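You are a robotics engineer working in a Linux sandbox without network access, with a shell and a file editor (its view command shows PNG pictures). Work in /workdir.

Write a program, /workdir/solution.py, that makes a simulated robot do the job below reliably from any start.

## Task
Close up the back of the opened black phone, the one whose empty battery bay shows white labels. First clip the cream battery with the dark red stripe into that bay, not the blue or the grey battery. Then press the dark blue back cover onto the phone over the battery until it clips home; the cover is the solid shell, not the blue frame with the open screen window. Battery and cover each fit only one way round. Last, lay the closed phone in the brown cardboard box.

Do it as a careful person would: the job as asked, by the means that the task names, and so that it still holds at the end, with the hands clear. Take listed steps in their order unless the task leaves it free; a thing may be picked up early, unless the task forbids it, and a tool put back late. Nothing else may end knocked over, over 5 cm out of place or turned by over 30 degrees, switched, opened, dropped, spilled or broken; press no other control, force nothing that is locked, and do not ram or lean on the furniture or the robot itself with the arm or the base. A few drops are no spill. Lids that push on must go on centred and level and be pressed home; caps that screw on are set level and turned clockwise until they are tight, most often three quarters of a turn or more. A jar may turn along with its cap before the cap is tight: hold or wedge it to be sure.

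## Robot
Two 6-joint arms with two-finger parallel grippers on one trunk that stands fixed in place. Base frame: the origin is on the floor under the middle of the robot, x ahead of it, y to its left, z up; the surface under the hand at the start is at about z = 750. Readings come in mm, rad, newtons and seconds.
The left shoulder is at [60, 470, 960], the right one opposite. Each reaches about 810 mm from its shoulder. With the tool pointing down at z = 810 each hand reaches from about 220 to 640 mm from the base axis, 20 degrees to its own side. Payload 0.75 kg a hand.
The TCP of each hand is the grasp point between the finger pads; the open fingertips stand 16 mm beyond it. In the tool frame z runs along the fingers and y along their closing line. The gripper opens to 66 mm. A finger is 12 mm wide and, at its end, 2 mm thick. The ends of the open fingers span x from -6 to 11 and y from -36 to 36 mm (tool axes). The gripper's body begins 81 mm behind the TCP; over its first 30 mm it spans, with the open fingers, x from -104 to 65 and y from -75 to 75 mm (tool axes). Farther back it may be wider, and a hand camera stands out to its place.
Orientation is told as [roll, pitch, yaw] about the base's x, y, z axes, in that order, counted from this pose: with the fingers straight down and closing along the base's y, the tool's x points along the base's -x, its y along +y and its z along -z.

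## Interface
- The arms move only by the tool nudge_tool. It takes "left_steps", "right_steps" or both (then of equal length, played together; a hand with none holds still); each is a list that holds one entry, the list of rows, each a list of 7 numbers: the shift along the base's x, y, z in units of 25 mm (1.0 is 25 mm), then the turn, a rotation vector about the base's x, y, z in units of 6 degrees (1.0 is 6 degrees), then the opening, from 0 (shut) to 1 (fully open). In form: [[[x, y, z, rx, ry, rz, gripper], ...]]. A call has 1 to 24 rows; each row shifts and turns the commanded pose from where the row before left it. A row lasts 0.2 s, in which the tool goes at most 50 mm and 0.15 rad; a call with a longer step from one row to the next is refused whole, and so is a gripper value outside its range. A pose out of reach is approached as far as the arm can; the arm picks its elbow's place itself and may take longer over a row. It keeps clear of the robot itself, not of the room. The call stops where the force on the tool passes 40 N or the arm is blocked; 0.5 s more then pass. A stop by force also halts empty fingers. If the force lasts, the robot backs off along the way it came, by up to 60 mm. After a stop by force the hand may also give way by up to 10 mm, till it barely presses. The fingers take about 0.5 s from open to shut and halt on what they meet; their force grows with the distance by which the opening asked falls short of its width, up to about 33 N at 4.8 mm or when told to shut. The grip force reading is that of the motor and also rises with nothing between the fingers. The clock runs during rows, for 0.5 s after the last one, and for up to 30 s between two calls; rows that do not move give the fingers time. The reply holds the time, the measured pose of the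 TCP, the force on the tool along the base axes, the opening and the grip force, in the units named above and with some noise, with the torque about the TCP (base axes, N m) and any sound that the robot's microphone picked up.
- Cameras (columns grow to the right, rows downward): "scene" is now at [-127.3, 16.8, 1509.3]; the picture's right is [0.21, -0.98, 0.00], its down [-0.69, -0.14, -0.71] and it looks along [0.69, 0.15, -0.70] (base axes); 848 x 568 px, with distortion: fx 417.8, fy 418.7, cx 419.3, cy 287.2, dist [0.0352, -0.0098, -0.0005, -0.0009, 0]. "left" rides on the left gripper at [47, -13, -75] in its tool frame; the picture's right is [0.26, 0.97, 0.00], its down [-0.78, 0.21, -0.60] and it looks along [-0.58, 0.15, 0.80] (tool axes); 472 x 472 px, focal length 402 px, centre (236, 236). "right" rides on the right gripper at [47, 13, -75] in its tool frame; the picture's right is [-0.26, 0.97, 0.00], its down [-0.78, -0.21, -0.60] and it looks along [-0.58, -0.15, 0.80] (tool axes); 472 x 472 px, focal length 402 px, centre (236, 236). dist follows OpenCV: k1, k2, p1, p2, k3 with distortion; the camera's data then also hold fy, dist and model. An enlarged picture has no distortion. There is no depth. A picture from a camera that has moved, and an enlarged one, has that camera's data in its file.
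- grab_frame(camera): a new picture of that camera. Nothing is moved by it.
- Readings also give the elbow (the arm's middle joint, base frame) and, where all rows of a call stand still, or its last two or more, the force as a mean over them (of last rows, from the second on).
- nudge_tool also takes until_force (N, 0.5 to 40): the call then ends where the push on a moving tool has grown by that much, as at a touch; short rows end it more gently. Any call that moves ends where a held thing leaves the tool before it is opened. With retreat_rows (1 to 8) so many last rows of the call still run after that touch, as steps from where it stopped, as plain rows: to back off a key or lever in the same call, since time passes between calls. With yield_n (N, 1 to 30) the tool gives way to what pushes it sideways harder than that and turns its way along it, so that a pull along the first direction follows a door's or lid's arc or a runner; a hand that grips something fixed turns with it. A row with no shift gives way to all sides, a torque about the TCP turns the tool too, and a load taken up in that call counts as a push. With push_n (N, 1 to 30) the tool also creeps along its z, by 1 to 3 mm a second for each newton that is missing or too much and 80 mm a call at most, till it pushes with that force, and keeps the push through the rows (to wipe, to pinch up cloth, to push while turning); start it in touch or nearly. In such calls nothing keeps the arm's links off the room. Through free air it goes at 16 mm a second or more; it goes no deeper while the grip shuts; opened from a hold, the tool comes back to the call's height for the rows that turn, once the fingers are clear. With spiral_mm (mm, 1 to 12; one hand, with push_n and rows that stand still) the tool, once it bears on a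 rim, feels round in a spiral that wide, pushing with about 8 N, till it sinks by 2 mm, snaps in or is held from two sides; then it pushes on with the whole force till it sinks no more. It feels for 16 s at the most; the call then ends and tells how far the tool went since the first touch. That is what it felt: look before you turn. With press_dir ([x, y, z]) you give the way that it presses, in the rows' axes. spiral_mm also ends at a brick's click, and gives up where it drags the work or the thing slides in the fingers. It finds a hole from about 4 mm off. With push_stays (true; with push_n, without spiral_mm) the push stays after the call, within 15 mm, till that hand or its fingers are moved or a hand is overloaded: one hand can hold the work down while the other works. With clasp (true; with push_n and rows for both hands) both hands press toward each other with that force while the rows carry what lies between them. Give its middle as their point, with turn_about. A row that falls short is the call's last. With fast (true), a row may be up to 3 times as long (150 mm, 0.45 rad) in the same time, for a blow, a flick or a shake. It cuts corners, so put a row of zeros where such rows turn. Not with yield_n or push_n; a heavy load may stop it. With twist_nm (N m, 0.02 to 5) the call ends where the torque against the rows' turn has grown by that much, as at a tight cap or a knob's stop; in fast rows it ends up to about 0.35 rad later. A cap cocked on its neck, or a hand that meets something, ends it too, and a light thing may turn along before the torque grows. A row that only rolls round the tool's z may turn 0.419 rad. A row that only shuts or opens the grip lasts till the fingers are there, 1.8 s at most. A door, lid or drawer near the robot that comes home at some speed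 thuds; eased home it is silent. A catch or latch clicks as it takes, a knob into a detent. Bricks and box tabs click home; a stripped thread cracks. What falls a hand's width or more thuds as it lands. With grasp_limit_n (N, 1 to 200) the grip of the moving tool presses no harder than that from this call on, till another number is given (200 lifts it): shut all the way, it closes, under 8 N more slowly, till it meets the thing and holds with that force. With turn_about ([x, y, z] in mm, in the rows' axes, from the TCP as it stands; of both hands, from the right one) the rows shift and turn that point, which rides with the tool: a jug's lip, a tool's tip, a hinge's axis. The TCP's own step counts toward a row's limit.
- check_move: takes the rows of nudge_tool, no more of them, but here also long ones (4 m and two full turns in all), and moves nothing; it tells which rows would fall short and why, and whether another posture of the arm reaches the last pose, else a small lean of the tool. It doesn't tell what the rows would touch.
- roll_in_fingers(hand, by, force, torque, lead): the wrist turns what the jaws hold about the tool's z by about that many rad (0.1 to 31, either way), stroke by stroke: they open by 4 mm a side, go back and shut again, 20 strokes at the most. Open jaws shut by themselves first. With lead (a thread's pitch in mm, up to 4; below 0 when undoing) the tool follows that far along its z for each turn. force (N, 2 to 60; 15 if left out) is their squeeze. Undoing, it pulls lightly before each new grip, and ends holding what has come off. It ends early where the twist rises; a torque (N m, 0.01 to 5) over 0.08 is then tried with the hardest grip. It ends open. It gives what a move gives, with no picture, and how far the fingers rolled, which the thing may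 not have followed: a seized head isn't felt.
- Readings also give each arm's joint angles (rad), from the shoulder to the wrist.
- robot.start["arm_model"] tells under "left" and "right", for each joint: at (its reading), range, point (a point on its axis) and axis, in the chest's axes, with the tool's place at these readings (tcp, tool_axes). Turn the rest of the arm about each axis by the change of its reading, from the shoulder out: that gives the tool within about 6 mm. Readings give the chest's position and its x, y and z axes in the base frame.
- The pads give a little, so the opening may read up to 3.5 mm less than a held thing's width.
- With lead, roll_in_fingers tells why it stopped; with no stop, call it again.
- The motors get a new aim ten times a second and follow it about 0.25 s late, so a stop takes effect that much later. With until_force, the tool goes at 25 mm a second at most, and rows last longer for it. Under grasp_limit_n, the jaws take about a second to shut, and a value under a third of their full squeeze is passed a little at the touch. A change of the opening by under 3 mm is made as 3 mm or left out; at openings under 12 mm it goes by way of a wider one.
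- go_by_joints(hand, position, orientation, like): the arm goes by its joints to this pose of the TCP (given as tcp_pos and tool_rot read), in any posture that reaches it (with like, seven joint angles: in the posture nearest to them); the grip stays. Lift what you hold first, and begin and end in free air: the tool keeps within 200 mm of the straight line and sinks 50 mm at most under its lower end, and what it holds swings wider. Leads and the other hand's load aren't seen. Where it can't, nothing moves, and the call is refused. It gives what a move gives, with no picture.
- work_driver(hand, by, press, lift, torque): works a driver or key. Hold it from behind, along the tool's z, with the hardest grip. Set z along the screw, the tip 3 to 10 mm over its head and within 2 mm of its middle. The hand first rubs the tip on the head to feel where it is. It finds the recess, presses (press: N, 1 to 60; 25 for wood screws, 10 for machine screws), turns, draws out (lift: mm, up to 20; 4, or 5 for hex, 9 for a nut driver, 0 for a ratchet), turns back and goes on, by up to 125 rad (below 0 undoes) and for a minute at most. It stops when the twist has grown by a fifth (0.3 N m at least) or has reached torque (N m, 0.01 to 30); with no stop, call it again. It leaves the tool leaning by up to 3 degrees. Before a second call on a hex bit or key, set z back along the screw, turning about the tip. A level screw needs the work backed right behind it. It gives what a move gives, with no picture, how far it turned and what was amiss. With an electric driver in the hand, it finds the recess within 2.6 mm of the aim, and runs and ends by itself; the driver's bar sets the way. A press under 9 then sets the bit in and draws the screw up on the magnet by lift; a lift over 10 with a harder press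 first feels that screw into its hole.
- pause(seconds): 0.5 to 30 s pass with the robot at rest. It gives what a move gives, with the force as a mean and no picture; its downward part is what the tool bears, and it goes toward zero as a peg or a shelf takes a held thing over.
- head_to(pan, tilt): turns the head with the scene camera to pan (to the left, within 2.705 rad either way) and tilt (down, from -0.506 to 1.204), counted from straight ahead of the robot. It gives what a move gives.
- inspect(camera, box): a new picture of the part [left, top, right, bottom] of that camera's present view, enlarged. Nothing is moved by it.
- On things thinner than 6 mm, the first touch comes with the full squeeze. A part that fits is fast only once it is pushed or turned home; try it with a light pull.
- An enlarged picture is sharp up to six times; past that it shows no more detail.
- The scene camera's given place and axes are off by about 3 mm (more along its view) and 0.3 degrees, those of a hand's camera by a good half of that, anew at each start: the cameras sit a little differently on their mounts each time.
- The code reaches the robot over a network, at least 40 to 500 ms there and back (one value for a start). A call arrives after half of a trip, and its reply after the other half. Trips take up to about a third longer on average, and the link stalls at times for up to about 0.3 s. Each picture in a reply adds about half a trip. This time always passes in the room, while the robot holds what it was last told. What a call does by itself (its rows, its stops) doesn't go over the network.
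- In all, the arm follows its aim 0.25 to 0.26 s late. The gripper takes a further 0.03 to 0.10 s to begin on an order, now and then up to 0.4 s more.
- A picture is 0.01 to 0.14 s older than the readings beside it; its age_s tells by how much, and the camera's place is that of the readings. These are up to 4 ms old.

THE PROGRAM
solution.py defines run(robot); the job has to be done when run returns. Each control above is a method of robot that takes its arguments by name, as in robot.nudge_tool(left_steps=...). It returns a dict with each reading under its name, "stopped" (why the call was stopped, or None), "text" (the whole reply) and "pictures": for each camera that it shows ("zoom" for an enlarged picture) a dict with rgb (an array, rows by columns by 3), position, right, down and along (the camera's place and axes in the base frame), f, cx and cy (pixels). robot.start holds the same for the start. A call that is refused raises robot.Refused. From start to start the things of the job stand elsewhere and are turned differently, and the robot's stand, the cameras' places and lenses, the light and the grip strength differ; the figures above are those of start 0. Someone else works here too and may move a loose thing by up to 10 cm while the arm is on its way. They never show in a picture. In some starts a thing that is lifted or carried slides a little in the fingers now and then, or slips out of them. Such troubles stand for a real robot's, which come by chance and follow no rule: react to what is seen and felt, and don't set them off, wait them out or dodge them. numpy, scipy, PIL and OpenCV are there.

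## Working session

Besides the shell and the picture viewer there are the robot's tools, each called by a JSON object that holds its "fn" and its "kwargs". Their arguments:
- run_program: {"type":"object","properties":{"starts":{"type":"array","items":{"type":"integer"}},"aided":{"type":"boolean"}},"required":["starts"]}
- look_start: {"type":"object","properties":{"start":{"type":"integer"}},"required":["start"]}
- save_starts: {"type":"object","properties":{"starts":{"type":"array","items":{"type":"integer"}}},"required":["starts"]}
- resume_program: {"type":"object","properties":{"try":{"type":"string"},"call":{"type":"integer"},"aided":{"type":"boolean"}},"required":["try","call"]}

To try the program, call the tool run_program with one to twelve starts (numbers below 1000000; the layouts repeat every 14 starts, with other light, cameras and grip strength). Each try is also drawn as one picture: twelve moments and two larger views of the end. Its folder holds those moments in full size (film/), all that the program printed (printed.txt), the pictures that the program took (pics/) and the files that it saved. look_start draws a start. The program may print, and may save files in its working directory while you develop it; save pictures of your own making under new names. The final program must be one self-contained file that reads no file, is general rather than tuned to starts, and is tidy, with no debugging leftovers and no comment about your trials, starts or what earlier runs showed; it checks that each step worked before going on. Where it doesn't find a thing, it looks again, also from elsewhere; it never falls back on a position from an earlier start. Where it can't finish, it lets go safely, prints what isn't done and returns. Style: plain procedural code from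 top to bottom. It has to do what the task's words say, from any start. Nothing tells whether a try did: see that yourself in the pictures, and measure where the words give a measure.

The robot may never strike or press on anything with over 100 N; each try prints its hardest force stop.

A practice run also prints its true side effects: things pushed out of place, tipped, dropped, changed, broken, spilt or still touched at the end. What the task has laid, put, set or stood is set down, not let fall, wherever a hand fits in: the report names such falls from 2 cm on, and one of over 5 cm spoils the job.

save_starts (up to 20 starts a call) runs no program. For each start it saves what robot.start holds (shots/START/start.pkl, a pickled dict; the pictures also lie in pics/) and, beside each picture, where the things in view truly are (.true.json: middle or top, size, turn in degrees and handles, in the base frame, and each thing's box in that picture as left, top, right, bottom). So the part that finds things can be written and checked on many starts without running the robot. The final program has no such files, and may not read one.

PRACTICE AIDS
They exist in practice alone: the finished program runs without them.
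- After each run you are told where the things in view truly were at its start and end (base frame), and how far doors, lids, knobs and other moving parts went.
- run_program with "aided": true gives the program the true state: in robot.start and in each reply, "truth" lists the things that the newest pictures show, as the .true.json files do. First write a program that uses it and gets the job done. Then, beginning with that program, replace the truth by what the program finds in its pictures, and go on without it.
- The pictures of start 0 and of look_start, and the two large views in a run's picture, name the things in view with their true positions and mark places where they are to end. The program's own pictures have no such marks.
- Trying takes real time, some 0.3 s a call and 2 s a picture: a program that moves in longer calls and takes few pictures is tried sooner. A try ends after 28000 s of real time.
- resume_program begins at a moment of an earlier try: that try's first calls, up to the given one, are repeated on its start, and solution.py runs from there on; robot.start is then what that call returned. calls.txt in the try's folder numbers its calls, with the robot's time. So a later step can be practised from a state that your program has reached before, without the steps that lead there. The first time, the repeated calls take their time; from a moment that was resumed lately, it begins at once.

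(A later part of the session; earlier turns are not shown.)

```bash
cd /workdir && sed -n 900,1300p solution.py
```

```text
    stops += [(way[-1], lift) for lift in range(0, lifts[-1], 12)[::-1]]
    follow(hand, [moved_to(hand, angles, forward(hand, angles)[0][:3, 3] + [0, 0, lift]) for angles, lift in stops])


def park(hand):
    """Take the empty hand up and out of the head camera's view."""
    rest, position = shift(250, SIDE[hand] * 330, 960) @ DOWN, tool_pose(hand)[:3, 3]
    if norm(position - rest[:3, 3]) > 40:
        height = BENCH + (165 if position[0] > 400 else 110) - position[2]
        if height > 20:
            rise(hand, height, 20)
        travel(hand, rest, 35)


def hover(hand, tool, opening=FULL_OPEN):
    """Bring the open hand to a pose over the bench, with the other one out of the way."""
    park(other(hand))
    set_opening(hand, opening)
    if tool_pose(hand)[2, 3] < BENCH + 70:
        rise(hand, BENCH + 85 - tool_pose(hand)[2, 3], 20)
    if tool[2, 3] < BENCH + 110 and norm((tool - tool_pose(hand))[:3, 3]) > 80:
        travel(hand, before(hand, tool, 25), 30)   # the arm sags over a long way
    travel(hand, tool, 20)


def search_views(name):
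    """Views in which to seek a thing, each with its area: with the head first, then with each hand from above."""
    for area in ([FAR_AREA, NEAR_AREA] if name == "box" else [NEAR_AREA, FAR_AREA]) + SIDE_AREAS:
        for hand in HANDS:
            park(hand)
        yield area_view(area), area
    for hand, (x, yaw, lean) in itertools.product(HANDS, ((180, 0, 0), (320, 0, 0), (520, 180, 32))):
        tool = shift(x, SIDE[hand] * 90, 950) @ turn(z=yaw - lean * SIDE[hand]) @ turn(y=lean) @ DOWN
        if joints_for(hand, tool) is not None:
            hover(hand, tool)
            yield hand_view(hand), (np.array([x + 80.0, SIDE[hand] * 90]), np.array([130.0, 130.0]))


def examine(name, model, pose):
    """Look from close by at a thing that may have fallen, and at what lies beside it; gives its pose, or None."""
    length, _, height = size_of(name)
    middle, options = apply(pose, [0, 0, -height / 2]), []
    for hand, yaw in itertools.product(HANDS, range(0, 360, 30)):
        tool = before(hand, shift(*middle) @ turn(z=yaw) @ grip_at(-15 - length / 4, 0), 65)
        angles, ray = joints_for(hand, tool), middle - (tool @ arms[hand]["mount"])[:3, 3]
        among_tall_things = tool[0, 3] > 385 and tool[1, 3] < -110
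        if angles is not None and angles[2] > 0.75 and not among_tall_things:
            squarely = abs(ray @ pose[:3, 2]) / norm(ray)
            foreign = name in PARTS and hand != PARTS[name]["hand"]
            options.append((0.1 * abs(angles[5]) + 0.2 * foreign + overhang(tool) / 100 - squarely, hand, tool))
    if not options:
        return None
    hand, tool = ranked(options, 0.05)[0]
    hover(hand, tool)
    view = hand_view(hand)
    pose, shares = locate(view, model, pose, FAR_OFF, 25)
    guess = spot(view, model, (middle[:2], (45, 45))) if merit_of(shares) < 0.85 else None
    if guess is not None:
        pose, shares = max((pose, shares), locate(view, model, guess, FAR_OFF, 0), key=lambda entry: merit_of(entry[1]))
    if merit_of(shares) < 0.65 or not has_colours(view, model, pose):
        return None
    if model != name:
        flipped = pose @ shift(z=-height) @ turn(x=180)
        front, back = (pose, flipped) if apply(inv(pose), view["pose"][:3, 3])[2] > 0 else (flipped, pose)
        pose = front if has_colours(view, name, front) else back
    if name in PARTS and "phone" in world["bodies"] and not (name == "cover" and at_home(name, pose)):
        note_phone(view, name, pose)
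    if name == "cover" and "cover stand" in world["bodies"]:
        note_spool(view)
    return pose


def at_phone(name, pose, margin):
    return "phone" in world["bodies"] and clearance(apply(pose, outline(name)), [column("phone")]) < margin


def at_home(name, pose):
    """Whether a part lies about in its place on the phone."""
    offset = gap_between(world["bodies"]["phone"][0] @ PARTS[name]["home"], pose)
    return np.all(abs(offset) < [12, 12, 15, 0.25, 0.25, 0.15])


def find(name):
    """Seek a thing, starting with both hands out of the way."""
    doubtful = world["setbacks"] % 3 == 2   # a step that keeps failing may rest on a wrong estimate
    for view, area in search_views(name):
        near = np.all(abs(area[0] - NEAR_AREA[0]) < NEAR_AREA[1])
        for model in (name, "tumbled battery") if name == "battery" and near else (name,):
            pose = spot(hide_box(view, name), model, area)
            if pose is not None and name in PARTS:
                ray, above = pose[:3, 3] - view["pose"][:3, 3], lowest(name, pose) - BENCH
                if above < 0 or 40 < tilt_of(pose) < 140:
                    pose = shift(*-ray * above / ray[2]) @ pose
                if model != name or above < 18 or tilt_of(pose) > 5 or at_phone(name, pose, 10) or doubtful:
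                    pose = examine(name, model, pose)
            elif pose is not None and name != "box" and near and tilt_of(pose) > 4:
                pose = examine(name, model, pose)
            if pose is not None:
                remember(name, pose)
                return pose
    raise Trouble(f"the {name} is nowhere to be seen")


def within_reach(hand, tools, bend=0.75):
    """Whether the arm reaches all these poses with its elbow bent by more than bend (rad)."""
    return all(angles is not None and angles[2] > bend for angles in (joints_for(hand, tool) for tool in tools))


def width_in(name, grip):
    return abs(grip[:3, 1]) @ size_of(name)


def finger_room(hand, tool, opening, bodies):
    """How far the gripper keeps from these bodies on its slanting way down to tool."""
    points = gripper_points(opening)
    return clearance(np.vstack([apply(before(hand, tool, height), points) for height in (3, 12, 24, 40)]), bodies)


def lookout(hand, name, tool):
    """The pose on the way to tool from which the camera has the whole thing in view."""
    return before(hand, tool, 55) @ shift(x=max(0, size_of(name)[0] / 2 - 35))


def grip_room(hand, name, pose, grip):
    """The room that the fingers have for this grip; 0 if the thing lies too steeply or the arm does not reach."""
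    tool = pose @ grip
    steep = abs(tool[2, 1]) > 0.28 or tool[2, 2] > -0.85
    if steep or not within_reach(hand, (tool, lookout(hand, name, tool)), 0.55):
        return 0
    room = finger_room(hand, tool, min(width_in(name, grip) + 15, FULL_OPEN), bodies_round(name, pose))
    return room * (room > 2)


def choose_grip(name, pose, goal, depth, hands, turns, spread=(0, -0.12, 0.12, -0.24, 0.24, -0.34, 0.34)):
    """The hand and grip that bring a thing from pose to goal with the fingers clear, or None.

    The first hand is preferred. A leaning thing rocks when it is touched, so it is taken deeper where there is room.
    The phone is thick enough for leaning fingers, which reach farther.
    """
    face, options = upper_face(name, pose), []
    extras = (0, 3) if tilt_of(pose @ face) > 8 else (0,)
    leans = (0,) if name in PARTS else (0, -18, 18, -36, 36)
    for hand, turned, x, deeper, lean in itertools.product(hands, turns, size_of(name)[0] * np.array(spread), extras, leans):
        grip = face @ grip_at(x, depth + deeper, turned, lean)
        room = grip_room(hand, name, pose, grip)
        last = joints_for(hand, shift(z=5) @ goal @ face @ grip_at(x, depth, turned)) if room else None
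        if last is not None:
            first = joints_for(hand, pose @ grip)
            sunk = lowest(name, pose) - apply(pose @ grip, gripper_points(width_in(name, grip) + 15))[:, 2].min()
            cost = 4 * hands.index(hand) + 2 * abs(last[5] - first[5]) + 0.15 * abs(x) + 0.5 * abs(lean) - 2.5 * deeper
            cost += 2 * max(0, 10 - room) + 40 * max(0, 0.8 - first[2]) + 0.15 * overhang(pose @ grip) + 5 * max(0, sunk + 0.5)
            options.append((cost, hand, grip))
    return next((option for option in ranked(options, 0.7)[:8] if clear_of_body(option[0], pose @ option[1])), None)


def sight(hand, name, pose, tool, opening=FULL_OPEN):
    """Bring the open hand to the pose tool and find there a thing that lies about at pose."""
    hover(hand, tool, opening)
    seen, view = look(hand, name, pose, span=25)
    if apart(pose, seen) > 24 or norm(rotvec(seen @ inv(pose))) > 0.3:
        raise Trouble(f"the {name} has been moved")
    if name.endswith("phone") and tilt_of(pose) < 3 and tilt_of(seen) < 8:
        return learn_skew(hand, view, seen, level(pose))
    return seen


def unhook(hand, name, pose):
    """Draw a thing that was taken beside a stand away from it, so that it does not catch there on lifting."""
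    points = apply(pose, outline(name))
    for body, stand in world["bodies"].items():
        if body.endswith("stand") and lowest(name, pose) < BENCH + 20 and clearance(points, [stand]) < 5:
            away = min(points[:, :2] - stand[0][:2, 3], key=norm)
            move(hand, shift(*12 * away / norm(away), 2) @ tool_pose(hand), 4)


def pick_up(hand, name, pose, grip, tolerance):
    """Take a thing that lies about at pose; tolerance is how far the fingers may be off the grip (tool axes)."""
    width = width_in(name, grip)
    pose = sight(hand, name, pose, lookout(hand, name, pose @ grip), width + 15)
    if name.split()[-1] != "battery":
        move(hand, before(hand, pose @ grip, 45), 10)
    for _ in range(6):
        for height in (22, 9, 0):
            move(hand, before(hand, pose @ grip, height), 5)
            pose, view = look(hand, name, pose)
        miss = (inv(pose @ grip) @ view["tool"])[:3, 3]
        if np.all(abs(miss) < tolerance):
            break
        move(hand, before(hand, pose @ grip, 35), 10)
    else:
        raise Trouble(f"the fingers do not come to the right place at the {name}")
    arms[hand].update(load=name, held=inv(grip @ shift(miss[0], 0, miss[2])), width=width)
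    forget(name)
    remember_stand(name, pose)
    set_opening(hand, 0)
    if abs(reading(hand, "opening") + 1 - width) > 3.5:
        set_opening(hand, width + 15)
        arms[hand]["load"] = None
        raise Trouble(f"the fingers missed the {name}")
    unhook(hand, name, pose)
    rise(hand, 16, 6)
    return in_hand(hand)


def holds(hand):
    return arms[hand]["load"] is not None and reading(hand, "opening") > arms[hand]["width"] - 5


def in_hand(hand):
    """Measure anew how the load sits in the fingers: its pose in the tool's frame."""
    arm = arms[hand]
    if not holds(hand):
        raise Trouble(f"the {arm['load']} has slipped out of the fingers")
    pose, view = look(hand, arm["load"], tool_pose(hand) @ arm["held"], BY_SIDES if abs(arm["held"][1, 1]) > 0.7 else BY_ENDS)
    arm["held"] = inv(view["tool"]) @ pose
    return arm["held"]


def press(hand, most):
    """Bear down until something snaps or the hand stands with a push of most newtons, then ease off."""
    snaps = world["snaps"]
    for _ in range(25):
        height = tool_pose(hand)[2, 3]
        push = bear_down(hand, 3.0)
        standing = height - tool_pose(hand)[2, 3] < 1.0
        if (push >= most and standing) or norm(reading(hand, "contact_force")) > 32 or world["snaps"] > snaps:
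            break
    ease_off(hand)


def let_go(hand, wider=12.0):
    set_opening(hand, reading(hand, "opening") + wider)
    arms[hand]["load"] = None
    rise(hand, 24, 8)


def resting_pose(hand, place):
    """The tool's pose, with the fingers straight down, in which the load touches the bench at place."""
    arm = arms[hand]
    tool = place @ inv(arm["held"])
    tool = placed(tool[:3, 3], turn(z=np.degrees(np.arctan2(-tool[0, 1], tool[1, 1]))) @ DOWN)
    return shift(z=BENCH - lowest(arm["load"], tool @ arm["held"])) @ tool


def set_down(hand, place):
    """Lay the load down at place, or end for end there if the wrist does not turn that far."""
    tool = resting_pose(hand, place)
    if joints_for(hand, tool) is None:
        tool = resting_pose(hand, place @ turn(z=180))
    travel(hand, before(hand, tool, 18))
    move(hand, before(hand, tool, 3), 5)
    press(hand, 8)
    let_go(hand)


def shove(hand, start, stride):
    """Lower the nearly shut fingers to the pose start and push along stride."""
    set_opening(hand, 14)
    for height in (25, 0):
        move(hand, before(hand, start, height), 8)
    glide(hand, shift(*stride) @ start)
    rise(hand, 25, 8)


def push_clear(name, pose):
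    """Slide a thing that gives the fingers no hold out into the open, with the fingertips behind it or on its top."""
    others, points, corners = bodies_round(name, pose), apply(pose, outline(name)), apply(pose, corners_of(size_of(name)))
    middle, axis = corners.mean(axis=0), pose[:3, np.argmin(abs(pose[2, :2]))]
    options = []
    for quarter, distance in itertools.product(QUARTERS, (45, 80)):
        frame = shift(*middle) @ turn(z=np.degrees(np.arctan2(axis[1], axis[0])) + quarter)
        stride = distance * frame[:3, 0]
        steps = np.linspace(0 * stride, stride, 5)
        rooms = clearance(points + steps[:, None], others)
        astray = np.maximum(0, abs(middle[:2] + stride[:2] - [300, 0]) - [35, 200]).sum()
        way_cost = 2 * astray - min(rooms[-1], 30) + 8 * max(0, min(rooms[0], 8) - min(rooms[1:])) + 0.1 * distance
        x, _, z = np.min(sorted(apply(inv(frame), corners), key=lambda corner: corner[0])[:4], axis=0)
        breadth = np.ptp(apply(inv(frame), corners)[:, 1])
        touches = [(cost + 8 * abs(side), shift(x - 15, 0.28 * breadth * side, z + up) @ turn(y=lean))
                   for cost, up, lean in ((5, 0.5, 0), (13, 3.5, 25)) for side in (0, -1, 1)]
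        touches += [(0, shift(z=size_of(name)[2] / 2 - 6))] if abs(pose[2, 2]) > 0.96 else []
        for hand, yaw, (cost, touch) in itertools.product(HANDS, QUARTERS, touches):
            start, above = frame @ touch @ turn(z=yaw) @ grip_at(0, 0), frame @ turn(z=yaw) @ grip_at(-25, -65)
            if within_reach(hand, (start, shift(*stride) @ start, above)):
                room = min(finger_room(hand, shift(*step) @ start, 14, others + [TRUNK]) for step in steps)
                cost += way_cost + 4 * max(0, 8 - room) + 15 * max(0, 3 - room) + 0.1 * overhang(start)
                options.append((cost + abs(reach(hand, start)[5]), hand, start, stride, above))
    if not options:
        raise Trouble(f"no hand reaches the {name}")
    hand, start, stride, above = ranked(options, 2)[0]
    seen = sight(hand, name, pose, above)
    shove(hand, shift(*(seen - pose)[:3, 3]) @ start, stride)


def edge_grips(name, pose):
    """Grips for a part that lies any way up, the handiest first: (hand, grip, quarter, lean).

    quarter turns the part's frame so that its upper edge lies at +x; lean is that of the tool in the turned frame.
    """
    options = []
    for hand, quarter, turned, outer in itertools.product(HANDS, QUARTERS, (False, True), (1, 0.5, 0, -0.5)):
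        frame = pose @ turn(z=quarter)
        length, width, height = abs(turn(z=quarter)[:3, :3]) @ size_of(name)
        slope = (np.degrees(np.arctan2(frame[2, 0], frame[2, 2])) + 90) % 360 - 90
        if width > 56 or abs(frame[2, 1]) > 0.45 or not -10 < slope < 190 or (slope > 35 and outer < 1):
            continue
        back = 20 * np.clip((slope - 100) // 25, 0, 2)
        depth = (1 + 3 * outer) * frame[2, 0] ** 2 + (0.3 if height < 6 else 1.5) - back / 20
        grip = (turn(z=quarter) @ shift(outer * (length / 2 - 6), 0, -height / 2) @ turn(y=slope - back)
                @ grip_at(0, depth, turned))
        room = finger_room(hand, pose @ grip, min(width + 15, FULL_OPEN), bodies_round(name, pose) + [TRUNK])
        stops = [before(hand, pose @ grip, up) for up in (0, 25, 55)]
        if room > 2 and max(map(overhang, stops)) < 14 and within_reach(hand, stops):
            cost = 2 * max(0, 10 - room) + 30 * abs(frame[2, 1]) + 0.3 * overhang(pose @ grip) + 2 * abs(outer)
            options.append((cost + abs(reach(hand, pose @ grip)[5]), hand, grip, quarter, slope - back))
    return ranked(options, 1.5)


def swing_down(name, hand, grip, quarter, lean, place):
    """The tool's poses that stand a part on its far edge and lower it toward lying face up at place, as far as they can."""
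    length, _, height = abs(turn(z=quarter)[:3, :3]) @ size_of(name)
    hinge, first = place @ turn(z=quarter) @ shift(-length / 2, 0, -height), np.clip(lean - 35, 0, 78)
    held = shift(length / 2, 0, height) @ turn(z=-quarter) @ grip
    start = hinge @ turn(y=-first) @ held
    arc = [apply(hinge @ turn(y=-slope) @ held, [3.2, 0, 13]) for slope in np.linspace(first, min(first, 15), 8)]
    tools = []
    for tool in (shift(*pinch - arc[0]) @ start for pinch in arc):
        room = clearance(apply(tool, gripper_points(FULL_OPEN)), bodies_but(name) + [TRUNK])
        if room < 8 or apply(tool, GRIPPER_BODY)[:, 2].min() < BENCH + 12 or overhang(tool) > 14:
            break
        tools.append(tool)
    return tools if tools and within_reach(hand, tools + [shift(z=40) @ start]) else []


# ---------------------------------------------------------------- the job

WORK_PLACE = shift(280, -30, BENCH) @ turn(z=-90)
BOX_DEPTH = 6.5
# (cost, x, y, yaw) from its free place: where a part that lies face down leaves the leaning gripper room to turn it over.
TURNING_PLACES = [(abs(x - 15) + abs(y) / 3 + abs(abs(yaw) - 90), x, y, yaw)
                  for x in (5, 15, 25) for y in (-20, 0, 20) for yaw in (-102, -90, -78, 78, 90, 102)]
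# fits: 1 goes into the phone, -1 goes over it. tilt: roll and pitch while a corner is tucked in, with dip to go.
PARTS = {
    "battery": {"phone": "phone", "home": BATTERY_HOME, "fits": 1, "hand": "right", "turned": True,
                "depth": 2.8, "tolerance": (3, 2.5, 0.9), "tilt": (10, 11), "dip": 2.5, "stand": (58, 38, 45),
                "stops": ((-14, -8, 30), (-9, -5.5, 18), (-6, -4, 10)),
                "strokes": ((-3, -3, 0), (-3, 1.5, 0), (1.5, 1.5, 0)),
                "aside": shift(275, -165, BENCH) @ turn(z=-60)},
    "cover": {"phone": "loaded phone", "home": COVER_HOME, "fits": -1, "hand": "left", "turned": False,
              "depth": 5.0, "tolerance": (4, 3, 1.3), "tilt": (8, 3.2), "dip": 0.8, "stand": (60, 60, 45),
              "stops": ((-100, -9, 32), (-40, -8, 19), (-9, -7, 11)),
              "strokes": ((-4.5, -4, 0), (4, -4, 0), (4.5, 3, 0), (7.5, 3.5, 0)),
              "aside": shift(270, 170, BENCH) @ turn(z=-75)},
}


def room_at(name, place, but=None):
    """How much room a thing and the open fingers round it would have at place, with one other thing left out."""
    points = np.vstack([outline(name), apply(grip_at(0, 6), gripper_points(FULL_OPEN))])
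    return clearance(apply(place, points), bodies_but(name.split()[-1], but))


def free_place(name):
    """A place on the bench with room round it, near the one that suits the thing best."""
    part = PARTS.get(name.split()[-1])
    best = shift(z=size_of(name)[2]) @ (part["aside"] if part else WORK_PLACE)
    xs, ys = (range(-10, 31, 5), range(-50, 91, 5)) if part else (range(-10, 11, 5), range(-10, 31, 5))
    places = [shift(x, y) @ best for x in xs for y in ys]
    return max(places, key=lambda place: min(room_at(name, place), 25) - 0.2 * norm(place[:3, 3] - best[:3, 3]))


def lay_out(name, pose, place):
    """Carry a thing to place with the same face up; tells whether a grip was found for that."""
    part = PARTS.get(name, {"depth": 6, "hand": "right", "tolerance": (5, 3, 2)})
    choice = choose_grip(name, pose, place, part["depth"], (part["hand"], other(part["hand"])), (False, True))
    if choice:
        pick_up(choice[0], model_for(name, pose), pose, choice[1], part["tolerance"])
        set_down(choice[0], place)
        remember(name, place)
    return bool(choice)


def plan_turning(name, pose):
    """The hand, the grip and the tool's poses that lay a part face up in a free place, or None."""
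    rest = free_place(name)
    places = [shift(x, y) @ rest @ turn(z=yaw)
              for x in (0, 12, 25, 40) for y in (0, -20, 20, -40, 40) for yaw in range(-180, 180, 15)]
    places = sorted((place for place in places if room_at(name, place) > 5),
                    key=lambda place: norm(gap_between(place, rest) * [1, 1, 0, 0, 0, 30]))
    best = None
    for (hand, grip, quarter, lean), place in itertools.product(edge_grips(name, pose)[:8], places):
        tools = swing_down(name, hand, grip, quarter, lean, place)
        if len(tools) >= 5:
            return hand, grip, tools
        if len(tools) > len(best[2] if best else []):
            best = hand, grip, tools
    return best


def turn_face_up(name, pose):
    """Take a part that leans, stands or lies face down and lay it face up; tells whether a way was found for that."""
```

```bash
cd /workdir && sed -n 1300,1700p solution.py
```

```text
    """Take a part that leans, stands or lies face down and lay it face up; tells whether a way was found for that."""
    plan = plan_turning(name, pose)
    if plan:
        hand, grip, tools = plan
        pick_up(hand, model_for(name, pose), pose, grip, (3.5, 3, 1.3))
        travel(hand, shift(z=14) @ tools[0])
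        for tool in tools:
            move(hand, tool, 4)
        let_go(hand)
    return bool(plan)


def put_in_free_place(name, pose):
    """Move a thing to, or at least toward, where it lies face up and the hands and the head camera get at it well."""
    place = free_place(name)
    if (pose[2, 2] > 0 and lay_out(name, pose, place)) or (name in PARTS and turn_face_up(name, pose)):
        return
    for x, y, yaw in ranked(TURNING_PLACES, 5)[:12] if pose[2, 2] < -0.85 else ():
        flat = placed(place[:3, 3] + [x, y, 0], turn(z=yaw))
        face_down = flat @ upper_face(name, pose)
        if room_at(name, flat) > 5 and plan_turning(name, face_down) and lay_out(name, pose, face_down):
            return
    push_clear(model_for(name, pose), pose)


def tuck_poses(hand, name, phone):
    """Poses of a leaning part in the phone's frame: on its way down, with one corner dipped in, and drawn to both walls.

    The strokes lead away from the shoulder, as the way down does.
    """
    part = PARTS[name]
    ways = np.where(outward(hand, phone) @ phone[:2, :2] < 0, -1, 1)
    sides = ways * part["fits"]
    corner = size_of(name) * [*sides / 2, -1]
    tilt = turn(y=sides[0] * part["tilt"][1]) @ turn(x=-sides[1] * part["tilt"][0])
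    return [part["home"] @ shift(*corner + [x * ways[0], y * ways[1], z + part["dip"]]) @ tilt @ shift(*-corner)
            for x, y, z in part["stops"] + part["strokes"]]


def rehearse(hand, name, phone, poses, grip):
    """Go the way down to the phone with the empty hand; gives the phone's pose as seen from each stop."""
    model = PARTS[name]["phone"]
    phone = sight(hand, model, phone, before(hand, phone @ poses[0] @ grip, 15), size_of(model)[1] + 15)
    sightings = []
    for pose in poses[:3]:
        move(hand, phone @ pose @ grip, 5)
        phone, _ = look(hand, model, phone, STEADY if sightings else NEAR_BY)
        sightings.append(phone)
    remember("phone", phone)
    return sightings


def tuck_in(hand, name, poses, sightings):
    """Put the held part in its place on the phone and let go."""
    arm, model = arms[hand], PARTS[name]["phone"]
    travel(hand, sightings[0] @ poses[0] @ inv(arm["held"]))
    in_hand(hand)
    seen, _ = look(hand, model, sightings[0], ON_BENCH, 25, (name, arm["held"]))
    moved = seen @ inv(sightings[0]) if norm(seen[:2, 3] - sightings[0][:2, 3]) > 2 else np.eye(4)
    for pose, sighting in zip(poses[1:3], sightings[1:]):
        move(hand, moved @ sighting @ pose @ inv(arm["held"]), 5)
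        in_hand(hand)
        seen, _ = look(hand, "plain phone", moved @ sighting, KNOWN, held=(name, arm["held"]), least=0)
        moved = seen @ inv(sighting)
    phone = moved @ sightings[-1]
    remember("phone", phone)
    ways, ahead = np.sign(poses[-1] - poses[3])[:2, 3], np.zeros(2)
    for pose in poses[3:]:
        glide(hand, phone @ shift(*ahead) @ pose @ inv(arm["held"]))
        ahead = ways * np.maximum(0, ways * (inv(phone) @ tool_pose(hand) @ arm["held"] - pose)[:2, 3])
    let_go(hand)


def get_ready(name):
    """Shift the phone and a part until the part can be fitted from where both lie.

    Gives the part's pose, and the grip to take it with, or None if it lies in its place on the phone already.
    """
    part, slack = PARTS[name], 0
    for rounds in range(6):
        if rounds > 1:
            world["setbacks"] += 1
        pose = find(name)
        if at_phone(name, pose, 1):
            if at_home(name, pose):
                return pose, None
        elif tilt_of(pose) < 8 + 4 * rounds:
            phone = find(part["phone"])
            if not (at_phone(name, pose, 1) or at_work_place(phone, name, slack)):
                put_in_free_place(part["phone"], phone)
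                slack += 7
                continue
            home = phone @ part["home"]
            choice = choose_grip(name, pose, home, part["depth"], [part["hand"]], [part["turned"]], (0, -0.12, 0.12))
            if choice and not at_phone(name, pose, 1):
                return pose, choice[1]
        put_in_free_place(name, pose)
    raise Trouble(f"the {name} and the phone still lie awkwardly")


def at_work_place(phone, name, slack):
    """Whether both hands can work on the phone where it lies, once the part is lifted.

    slack (mm) allows for the head camera seeing the phone somewhat off the place where a hand has just laid it.
    """
    offset = gap_between(phone, WORK_PLACE @ shift(-10))
    room = min(4, room_at("phone", free_place("phone"), name) - 8 - slack / 2)
    return np.all(abs(offset[:2]) < np.add([18, 28], slack)) and norm(offset[3:]) < 0.2 and room_at("phone", phone, name) > room


def seat_battery(guess):
    """Look at the battery on the phone; gives its pose, and whether it lies in the bay."""
    hand = PARTS["battery"]["hand"]
    move(hand, before(hand, level(guess) @ grip_at(0, 0, turned=True), 30), 12)
    battery, view = look(hand, "battery", guess, span=14)
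    note_phone(view, "battery", battery)
    seat = inv(world["bodies"]["phone"][0] @ BATTERY_HOME) @ battery
    sideways, upward = (5, 9) if world["snaps"] else (2.2, 5)
    return battery, norm(seat[:2, 3]) < sideways and abs(seat[2, 3]) < upward and tilt_of(seat) < 12


def seat_cover(cover):
    """Look at the cover on the phone, and push it toward an edge that rides on the phone until it drops over.

    Gives its pose, and whether it lies level.
    """
    hand, phone = PARTS["cover"]["hand"], world["bodies"]["phone"][0]
    limit = 7 if world["snaps"] else 3.5
    for pushes in range(4):
        set_opening(hand, FULL_OPEN)
        move(hand, before(hand, level(cover) @ grip_at(-30, 0), 45), 12)
        cover, _ = look(hand, "cover", cover, span=14)
        seat = inv(phone @ COVER_HOME) @ cover
        rises = seat[2, :2] * size_of("cover")[:2] + [1.8, 0]   # until it is pressed, the windows' end stands higher
        uphill = np.sign(rises) * (abs(rises) == abs(rises).max())
        start = level(cover) @ shift(*-uphill * (size_of("cover")[:2] / 2 + [10, 14])) @ grip_at(0, 8)
        reached = within_reach(hand, (start, before(hand, start, 25)), 0)
        if abs(rises).max() < limit or tilt_of(seat) > 12 or pushes == 3 or not reached:
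            break
        shove(hand, start, 12 * level(cover)[:3, :2] @ uphill)
    remember("phone", placed(cover[:3, 3] - COVER_HOME[:3, 3], phone))
    return cover, abs(rises).max() < limit + 1


def press_home(name, pose):
    """Press on a part that lies in its place on the phone until it is heard to clip in."""
    hand = PARTS[name]["hand"]
    set_opening(hand, 14)
    for x in size_of(name)[0] * np.array([0, 0.28, -0.2]):
        grip = grip_at(x, 0, PARTS[name]["turned"])
        move(hand, before(hand, pose @ grip, 18), 10)
        move(hand, before(hand, pose @ grip, 2), 5)
        press(hand, 26)
        rise(hand, 20, 8)
        if world["snaps"]:
            break
    set_opening(hand, FULL_OPEN)


def fit_part(name, seat):
    """Lay a part on the phone unless it lies there already, and clip it in; if it lies wrongly, take it off again."""
    part = PARTS[name]
    hand = part["hand"]
    pose, grip = get_ready(name)
    if grip is None:
        hover(hand, before(hand, level(pose) @ grip_at(0, 0, part["turned"]), 50))
    else:
        poses = tuck_poses(hand, name, world["bodies"]["phone"][0])
        sightings = rehearse(hand, name, world["bodies"]["phone"][0], poses, grip)
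        pick_up(hand, name, pose, grip, part["tolerance"])
        tuck_in(hand, name, poses, sightings)
        pose = world["bodies"]["phone"][0] @ part["home"]
    pose, seated = seat(pose)
    if seated and not world["snaps"]:
        press_home(name, level(pose))
        pose, seated = seat(pose)
    if not (seated and world["snaps"]):
        put_in_free_place(name, pose)
        raise Trouble(f"the {name} did not clip in")
    forget(name)


def box_walls():
    return [body for name, body in world["bodies"].items() if name.startswith("box")]


def facing_back(hand, pose, swing):
    """A level frame at the origin whose x points from pose back to the hand's shoulder, turned by swing degrees."""
    x, y = -outward(hand, pose)
    return turn(z=np.degrees(np.arctan2(y, x)) + SIDE[hand] * swing)


def plan_laying(box):
    """The hand, the tool's last pose and the grip's offset that lay the phone in the box with room all round, or None.

    The tool leans outward to reach that far, and its long block points back over the near wall.
    """
    grid = np.array(list(itertools.product(range(-32, 33, 8), range(-32, 33, 8), (0, 8, 15))))
    spots, walls = apply(box, grid + [0, 0, -46]), box_walls()
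    options = []
    for hand, lean, swing in itertools.product(HANDS, range(10, 44, 3), range(-39, 66, 8)):
        place = facing_back(hand, box, swing)
        tool = place @ grip_at(0, BOX_DEPTH, lean=lean)
        wrists = spots + tool[:3, 3] - 200 * (inv(arms[hand]["skew"]) @ tool)[:3, 2]
        stretch = norm(wrists[:, :2] - [60, 470 * SIDE[hand]], axis=1)
        reached = np.flatnonzero(stretch < 578)
        points = apply(tool, gripper_points(58))
        hand_room = clearance(points[points[:, 2] < 70] + spots[reached, None], walls)
        for offset in (0, 15, 30):
            phone_room = clearance(apply(place @ shift(-offset), outline("closed phone")) + spots[reached, None], walls)
            costs = (0.6 * lean + 0.15 * offset + grid[reached, 2] + 22 * (swing < 9) + 6 * (hand == "right")
                     + np.maximum(0, stretch[reached] - 548) ** 2 / 60
                     + 2.5 * np.maximum(0, 24 - phone_room) + 2.5 * np.maximum(0, 17 - hand_room))
            options += [(cost, hand, shift(*spots[index]) @ tool, offset)
                        for cost, index, clear in zip(costs, reached, (phone_room > 11) & (hand_room > 4)) if clear]
    for _, hand, tool, offset in sorted(options, key=lambda option: option[0]):
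        if all(joints_for(hand, over(hand, tool, up)) is not None for up in range(-8, 113, 12)):
            return hand, tool, offset
    return None


def draw_nearer(box):
    """Hook the fingers behind the box's near wall and draw the box about 3 cm toward the robot."""
    for lean, inside, hand in itertools.product(range(15, 51, 5), range(40, 90, 4), HANDS):
        back = facing_back(hand, box, 20)
        way = (inv(box) @ back)[:2, 0]
        to_wall = 1 / max(abs(way) / (size_of("box")[:2] / 2))
        tool = shift(*apply(box, [*(to_wall - inside) * way, 0])) @ back @ grip_at(0, 16, lean=lean)
        gap = clearance(apply(tool, gripper_points(14)), box_walls())
        if gap > 6 and within_reach(hand, (tool, over(hand, tool, 48)), 0.8):
            hover(hand, over(hand, tool, 48), 14)
            move(hand, tool, 6)
            glide(hand, shift(*apply(back, [52, 0, -10])) @ tool)
            rise(hand, 60)
            return


def over(hand, tool, height):
    """A pose above tool that needs no straighter an arm."""
    return shift(*-outward(hand, tool) * max(height, 0) ** 2 / 800, height) @ tool


def lies_in(box, phone):
    pose = inv(box) @ phone
    return np.all(abs(pose[:2, 3]) < size_of("box")[:2] / 2 - 20) and pose[2, 3] < -25 and tilt_of(pose) < 16


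def lay_down(hand, tool, hang):
    """Lower the phone, whose far end hangs by this much, to the box's floor and let go; gives its pose.

    The low end meets the floor first, then the phone turns level between the fingertips.
    """
    follow(hand, [reach(hand, over(hand, tool, hang + height)) for height in range(60, 10, -8)])
    for height in np.arange(hang + 4, -18, -7):
        move(hand, over(hand, tool, height), 4)
        pose, view = look(hand, "closed phone", tool_pose(hand) @ arms[hand]["held"], PIVOTING, least=0)
        arms[hand]["held"] = inv(view["tool"]) @ pose
        if tilt_of(pose) < 4 or reading(hand, "contact_force")[2] > 11 or not holds(hand):
            break
    let_go(hand, 7.5)
    return look(hand, "closed phone", pose)[0]


def box_stayed(hand, sighting):
    """Whether the head camera, looking past the arm, sees the box where it did before."""
    view, slack = area_view(FAR_AREA), max(0, world["setbacks"] - 1)
    hide_arm(view, hand)
    seen, shares = fit(view, "box", sighting, [10, 10, 1, 0.5, 0.5, 10], (8, 5, 3, 2))
    offset = gap_between(seen, sighting)
    return merit_of(shares) > 0.6 - 0.05 * slack and norm(offset[:2]) < 7 + slack and abs(offset[5]) < 0.09


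def settle_box(hand, tool, sighting):
    """If the box stands more tipped than it did when empty, press it down again by the phone in it."""
    for _ in range(3):
        if tilt_of(find("box")) < tilt_of(sighting) + 3.5:
            return
        hover(hand, over(hand, tool, 100), 20)
        for height in (60, *range(25, -25, -7)):
            move(hand, over(hand, tool, height), 5)
            if reading(hand, "contact_force")[2] > 14:
                break
        move(hand, over(hand, tool, 90), 12)


def box_phone():
    """Carry the closed phone to the box and lay it in, unless it lies there already."""
    sighting = find("box")
    phone = find("closed phone")
    if lies_in(sighting, phone):
        return
    box = shift(z=BENCH - lowest("box", sighting)) @ sighting
    remember("box", box)
    plan = plan_laying(box)
    if plan is None:
        draw_nearer(box)
        raise Trouble("the box stood too far off")
    hand, tool, offset = plan
    grips = [grip_at(offset, BOX_DEPTH), grip_at(-offset, BOX_DEPTH, turned=True)]
    grips = [grip for grip in grips if tilt_of(phone) < 8 and grip_room(hand, "closed phone", phone, grip) > 5]
    if not grips:
        put_in_free_place("closed phone", phone)
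        raise Trouble(f"the closed phone lay awkwardly for the {hand} hand")
    grip = min(grips, key=lambda entry: abs(joints_for(hand, phone @ entry)[5] - joints_for(hand, tool)[5]))
    held = pick_up(hand, "closed phone", phone, grip, (5, 3, 1.6))
    hang = (60 - offset) * np.sin(np.radians(tilt_of(inv(box) @ tool @ held)))
    travel(hand, shift(*-15 * outward(hand, tool)) @ over(hand, tool, 71 + hang), margin=24)   # the arm sags out there
    in_hand(hand)
    if not box_stayed(hand, sighting):
        raise Trouble("the box is no longer where it was")
    move(hand, over(hand, tool, 71 + hang), 10)
    try:
        phone = lay_down(hand, tool, hang)
    finally:
        move(hand, over(hand, tool, 90), 12)
    if not lies_in(box, phone):
        raise Trouble("the phone does not lie flat in the box")
    settle_box(hand, tool, sighting)


# ---------------------------------------------------------------- the run

def look_round():
    """Turn the head to the bench, check both hand cameras, and note what stands where."""
    for hand in HANDS:
        set_opening(hand, FULL_OPEN)
        park(hand)
    call("head_to", pan=0.0, tilt=1.0)
    picture = call("grab_frame", camera="scene")["pictures"]["scene"]
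    world["head"] = view_of(picture, camera_pose(picture))
    for hand in HANDS:
        if not calibrate(hand):
            move(hand, shift(260, SIDE[hand] * 90, 900) @ DOWN, 35)
            calibrate(hand)
            park(hand)
    for name in PARTS:
        remember_stand(name, find(name))
    find("box")


def clear_hands():
    """Lay down whatever is still held, and take both hands away."""
    for hand in HANDS:
        if holds(hand):
            with contextlib.suppress(Trouble):
                in_hand(hand)
            set_down(hand, free_place(arms[hand]["load"]))
        arms[hand]["load"] = None
        park(hand)


STEPS = [("find the things", look_round),
         ("clip the battery into the phone", lambda: fit_part("battery", seat_battery)),
         ("press the back cover home", lambda: fit_part("cover", seat_cover)),
         ("lay the phone in the box", box_phone)]
ATTEMPTS = 15


def achieve(text, step):
    """Do a step, and after any trouble do it anew from where things now lie; tells whether it was done."""
    world["setbacks"] = 0
    for attempt in range(ATTEMPTS):
        try:
            if attempt:
                clear_hands()
            step()
            return True
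        except (Trouble, world["robot"].Refused, ValueError, cv2.error) as trouble:
            print(f"Trouble while trying to {text}: {trouble}")
            world["setbacks"] += 1
    return False


def begin(robot):
    world.update(robot=robot, readings=robot.start, bodies={})
    for hand in HANDS:
        mount = inv(read_pose(hand)) @ camera_pose(robot.start["pictures"][hand])
        arms[hand].update({"skew": np.eye(4), "lead": np.zeros(6), "opening": FULL_OPEN, "load": None,
                           "given mount": mount, "mount": mount})


def run(robot):
    begin(robot)
    undone = [text for text, _ in STEPS]
    for text, step in STEPS:
        world["snaps"] = 0
        if not achieve(text, step):
            break
        undone.remove(text)
    if not achieve("take the hands away", clear_hands):
        undone.append("take the hands away")
    print("Not done: " + ", ".join(undone) if undone else "Done.")
```

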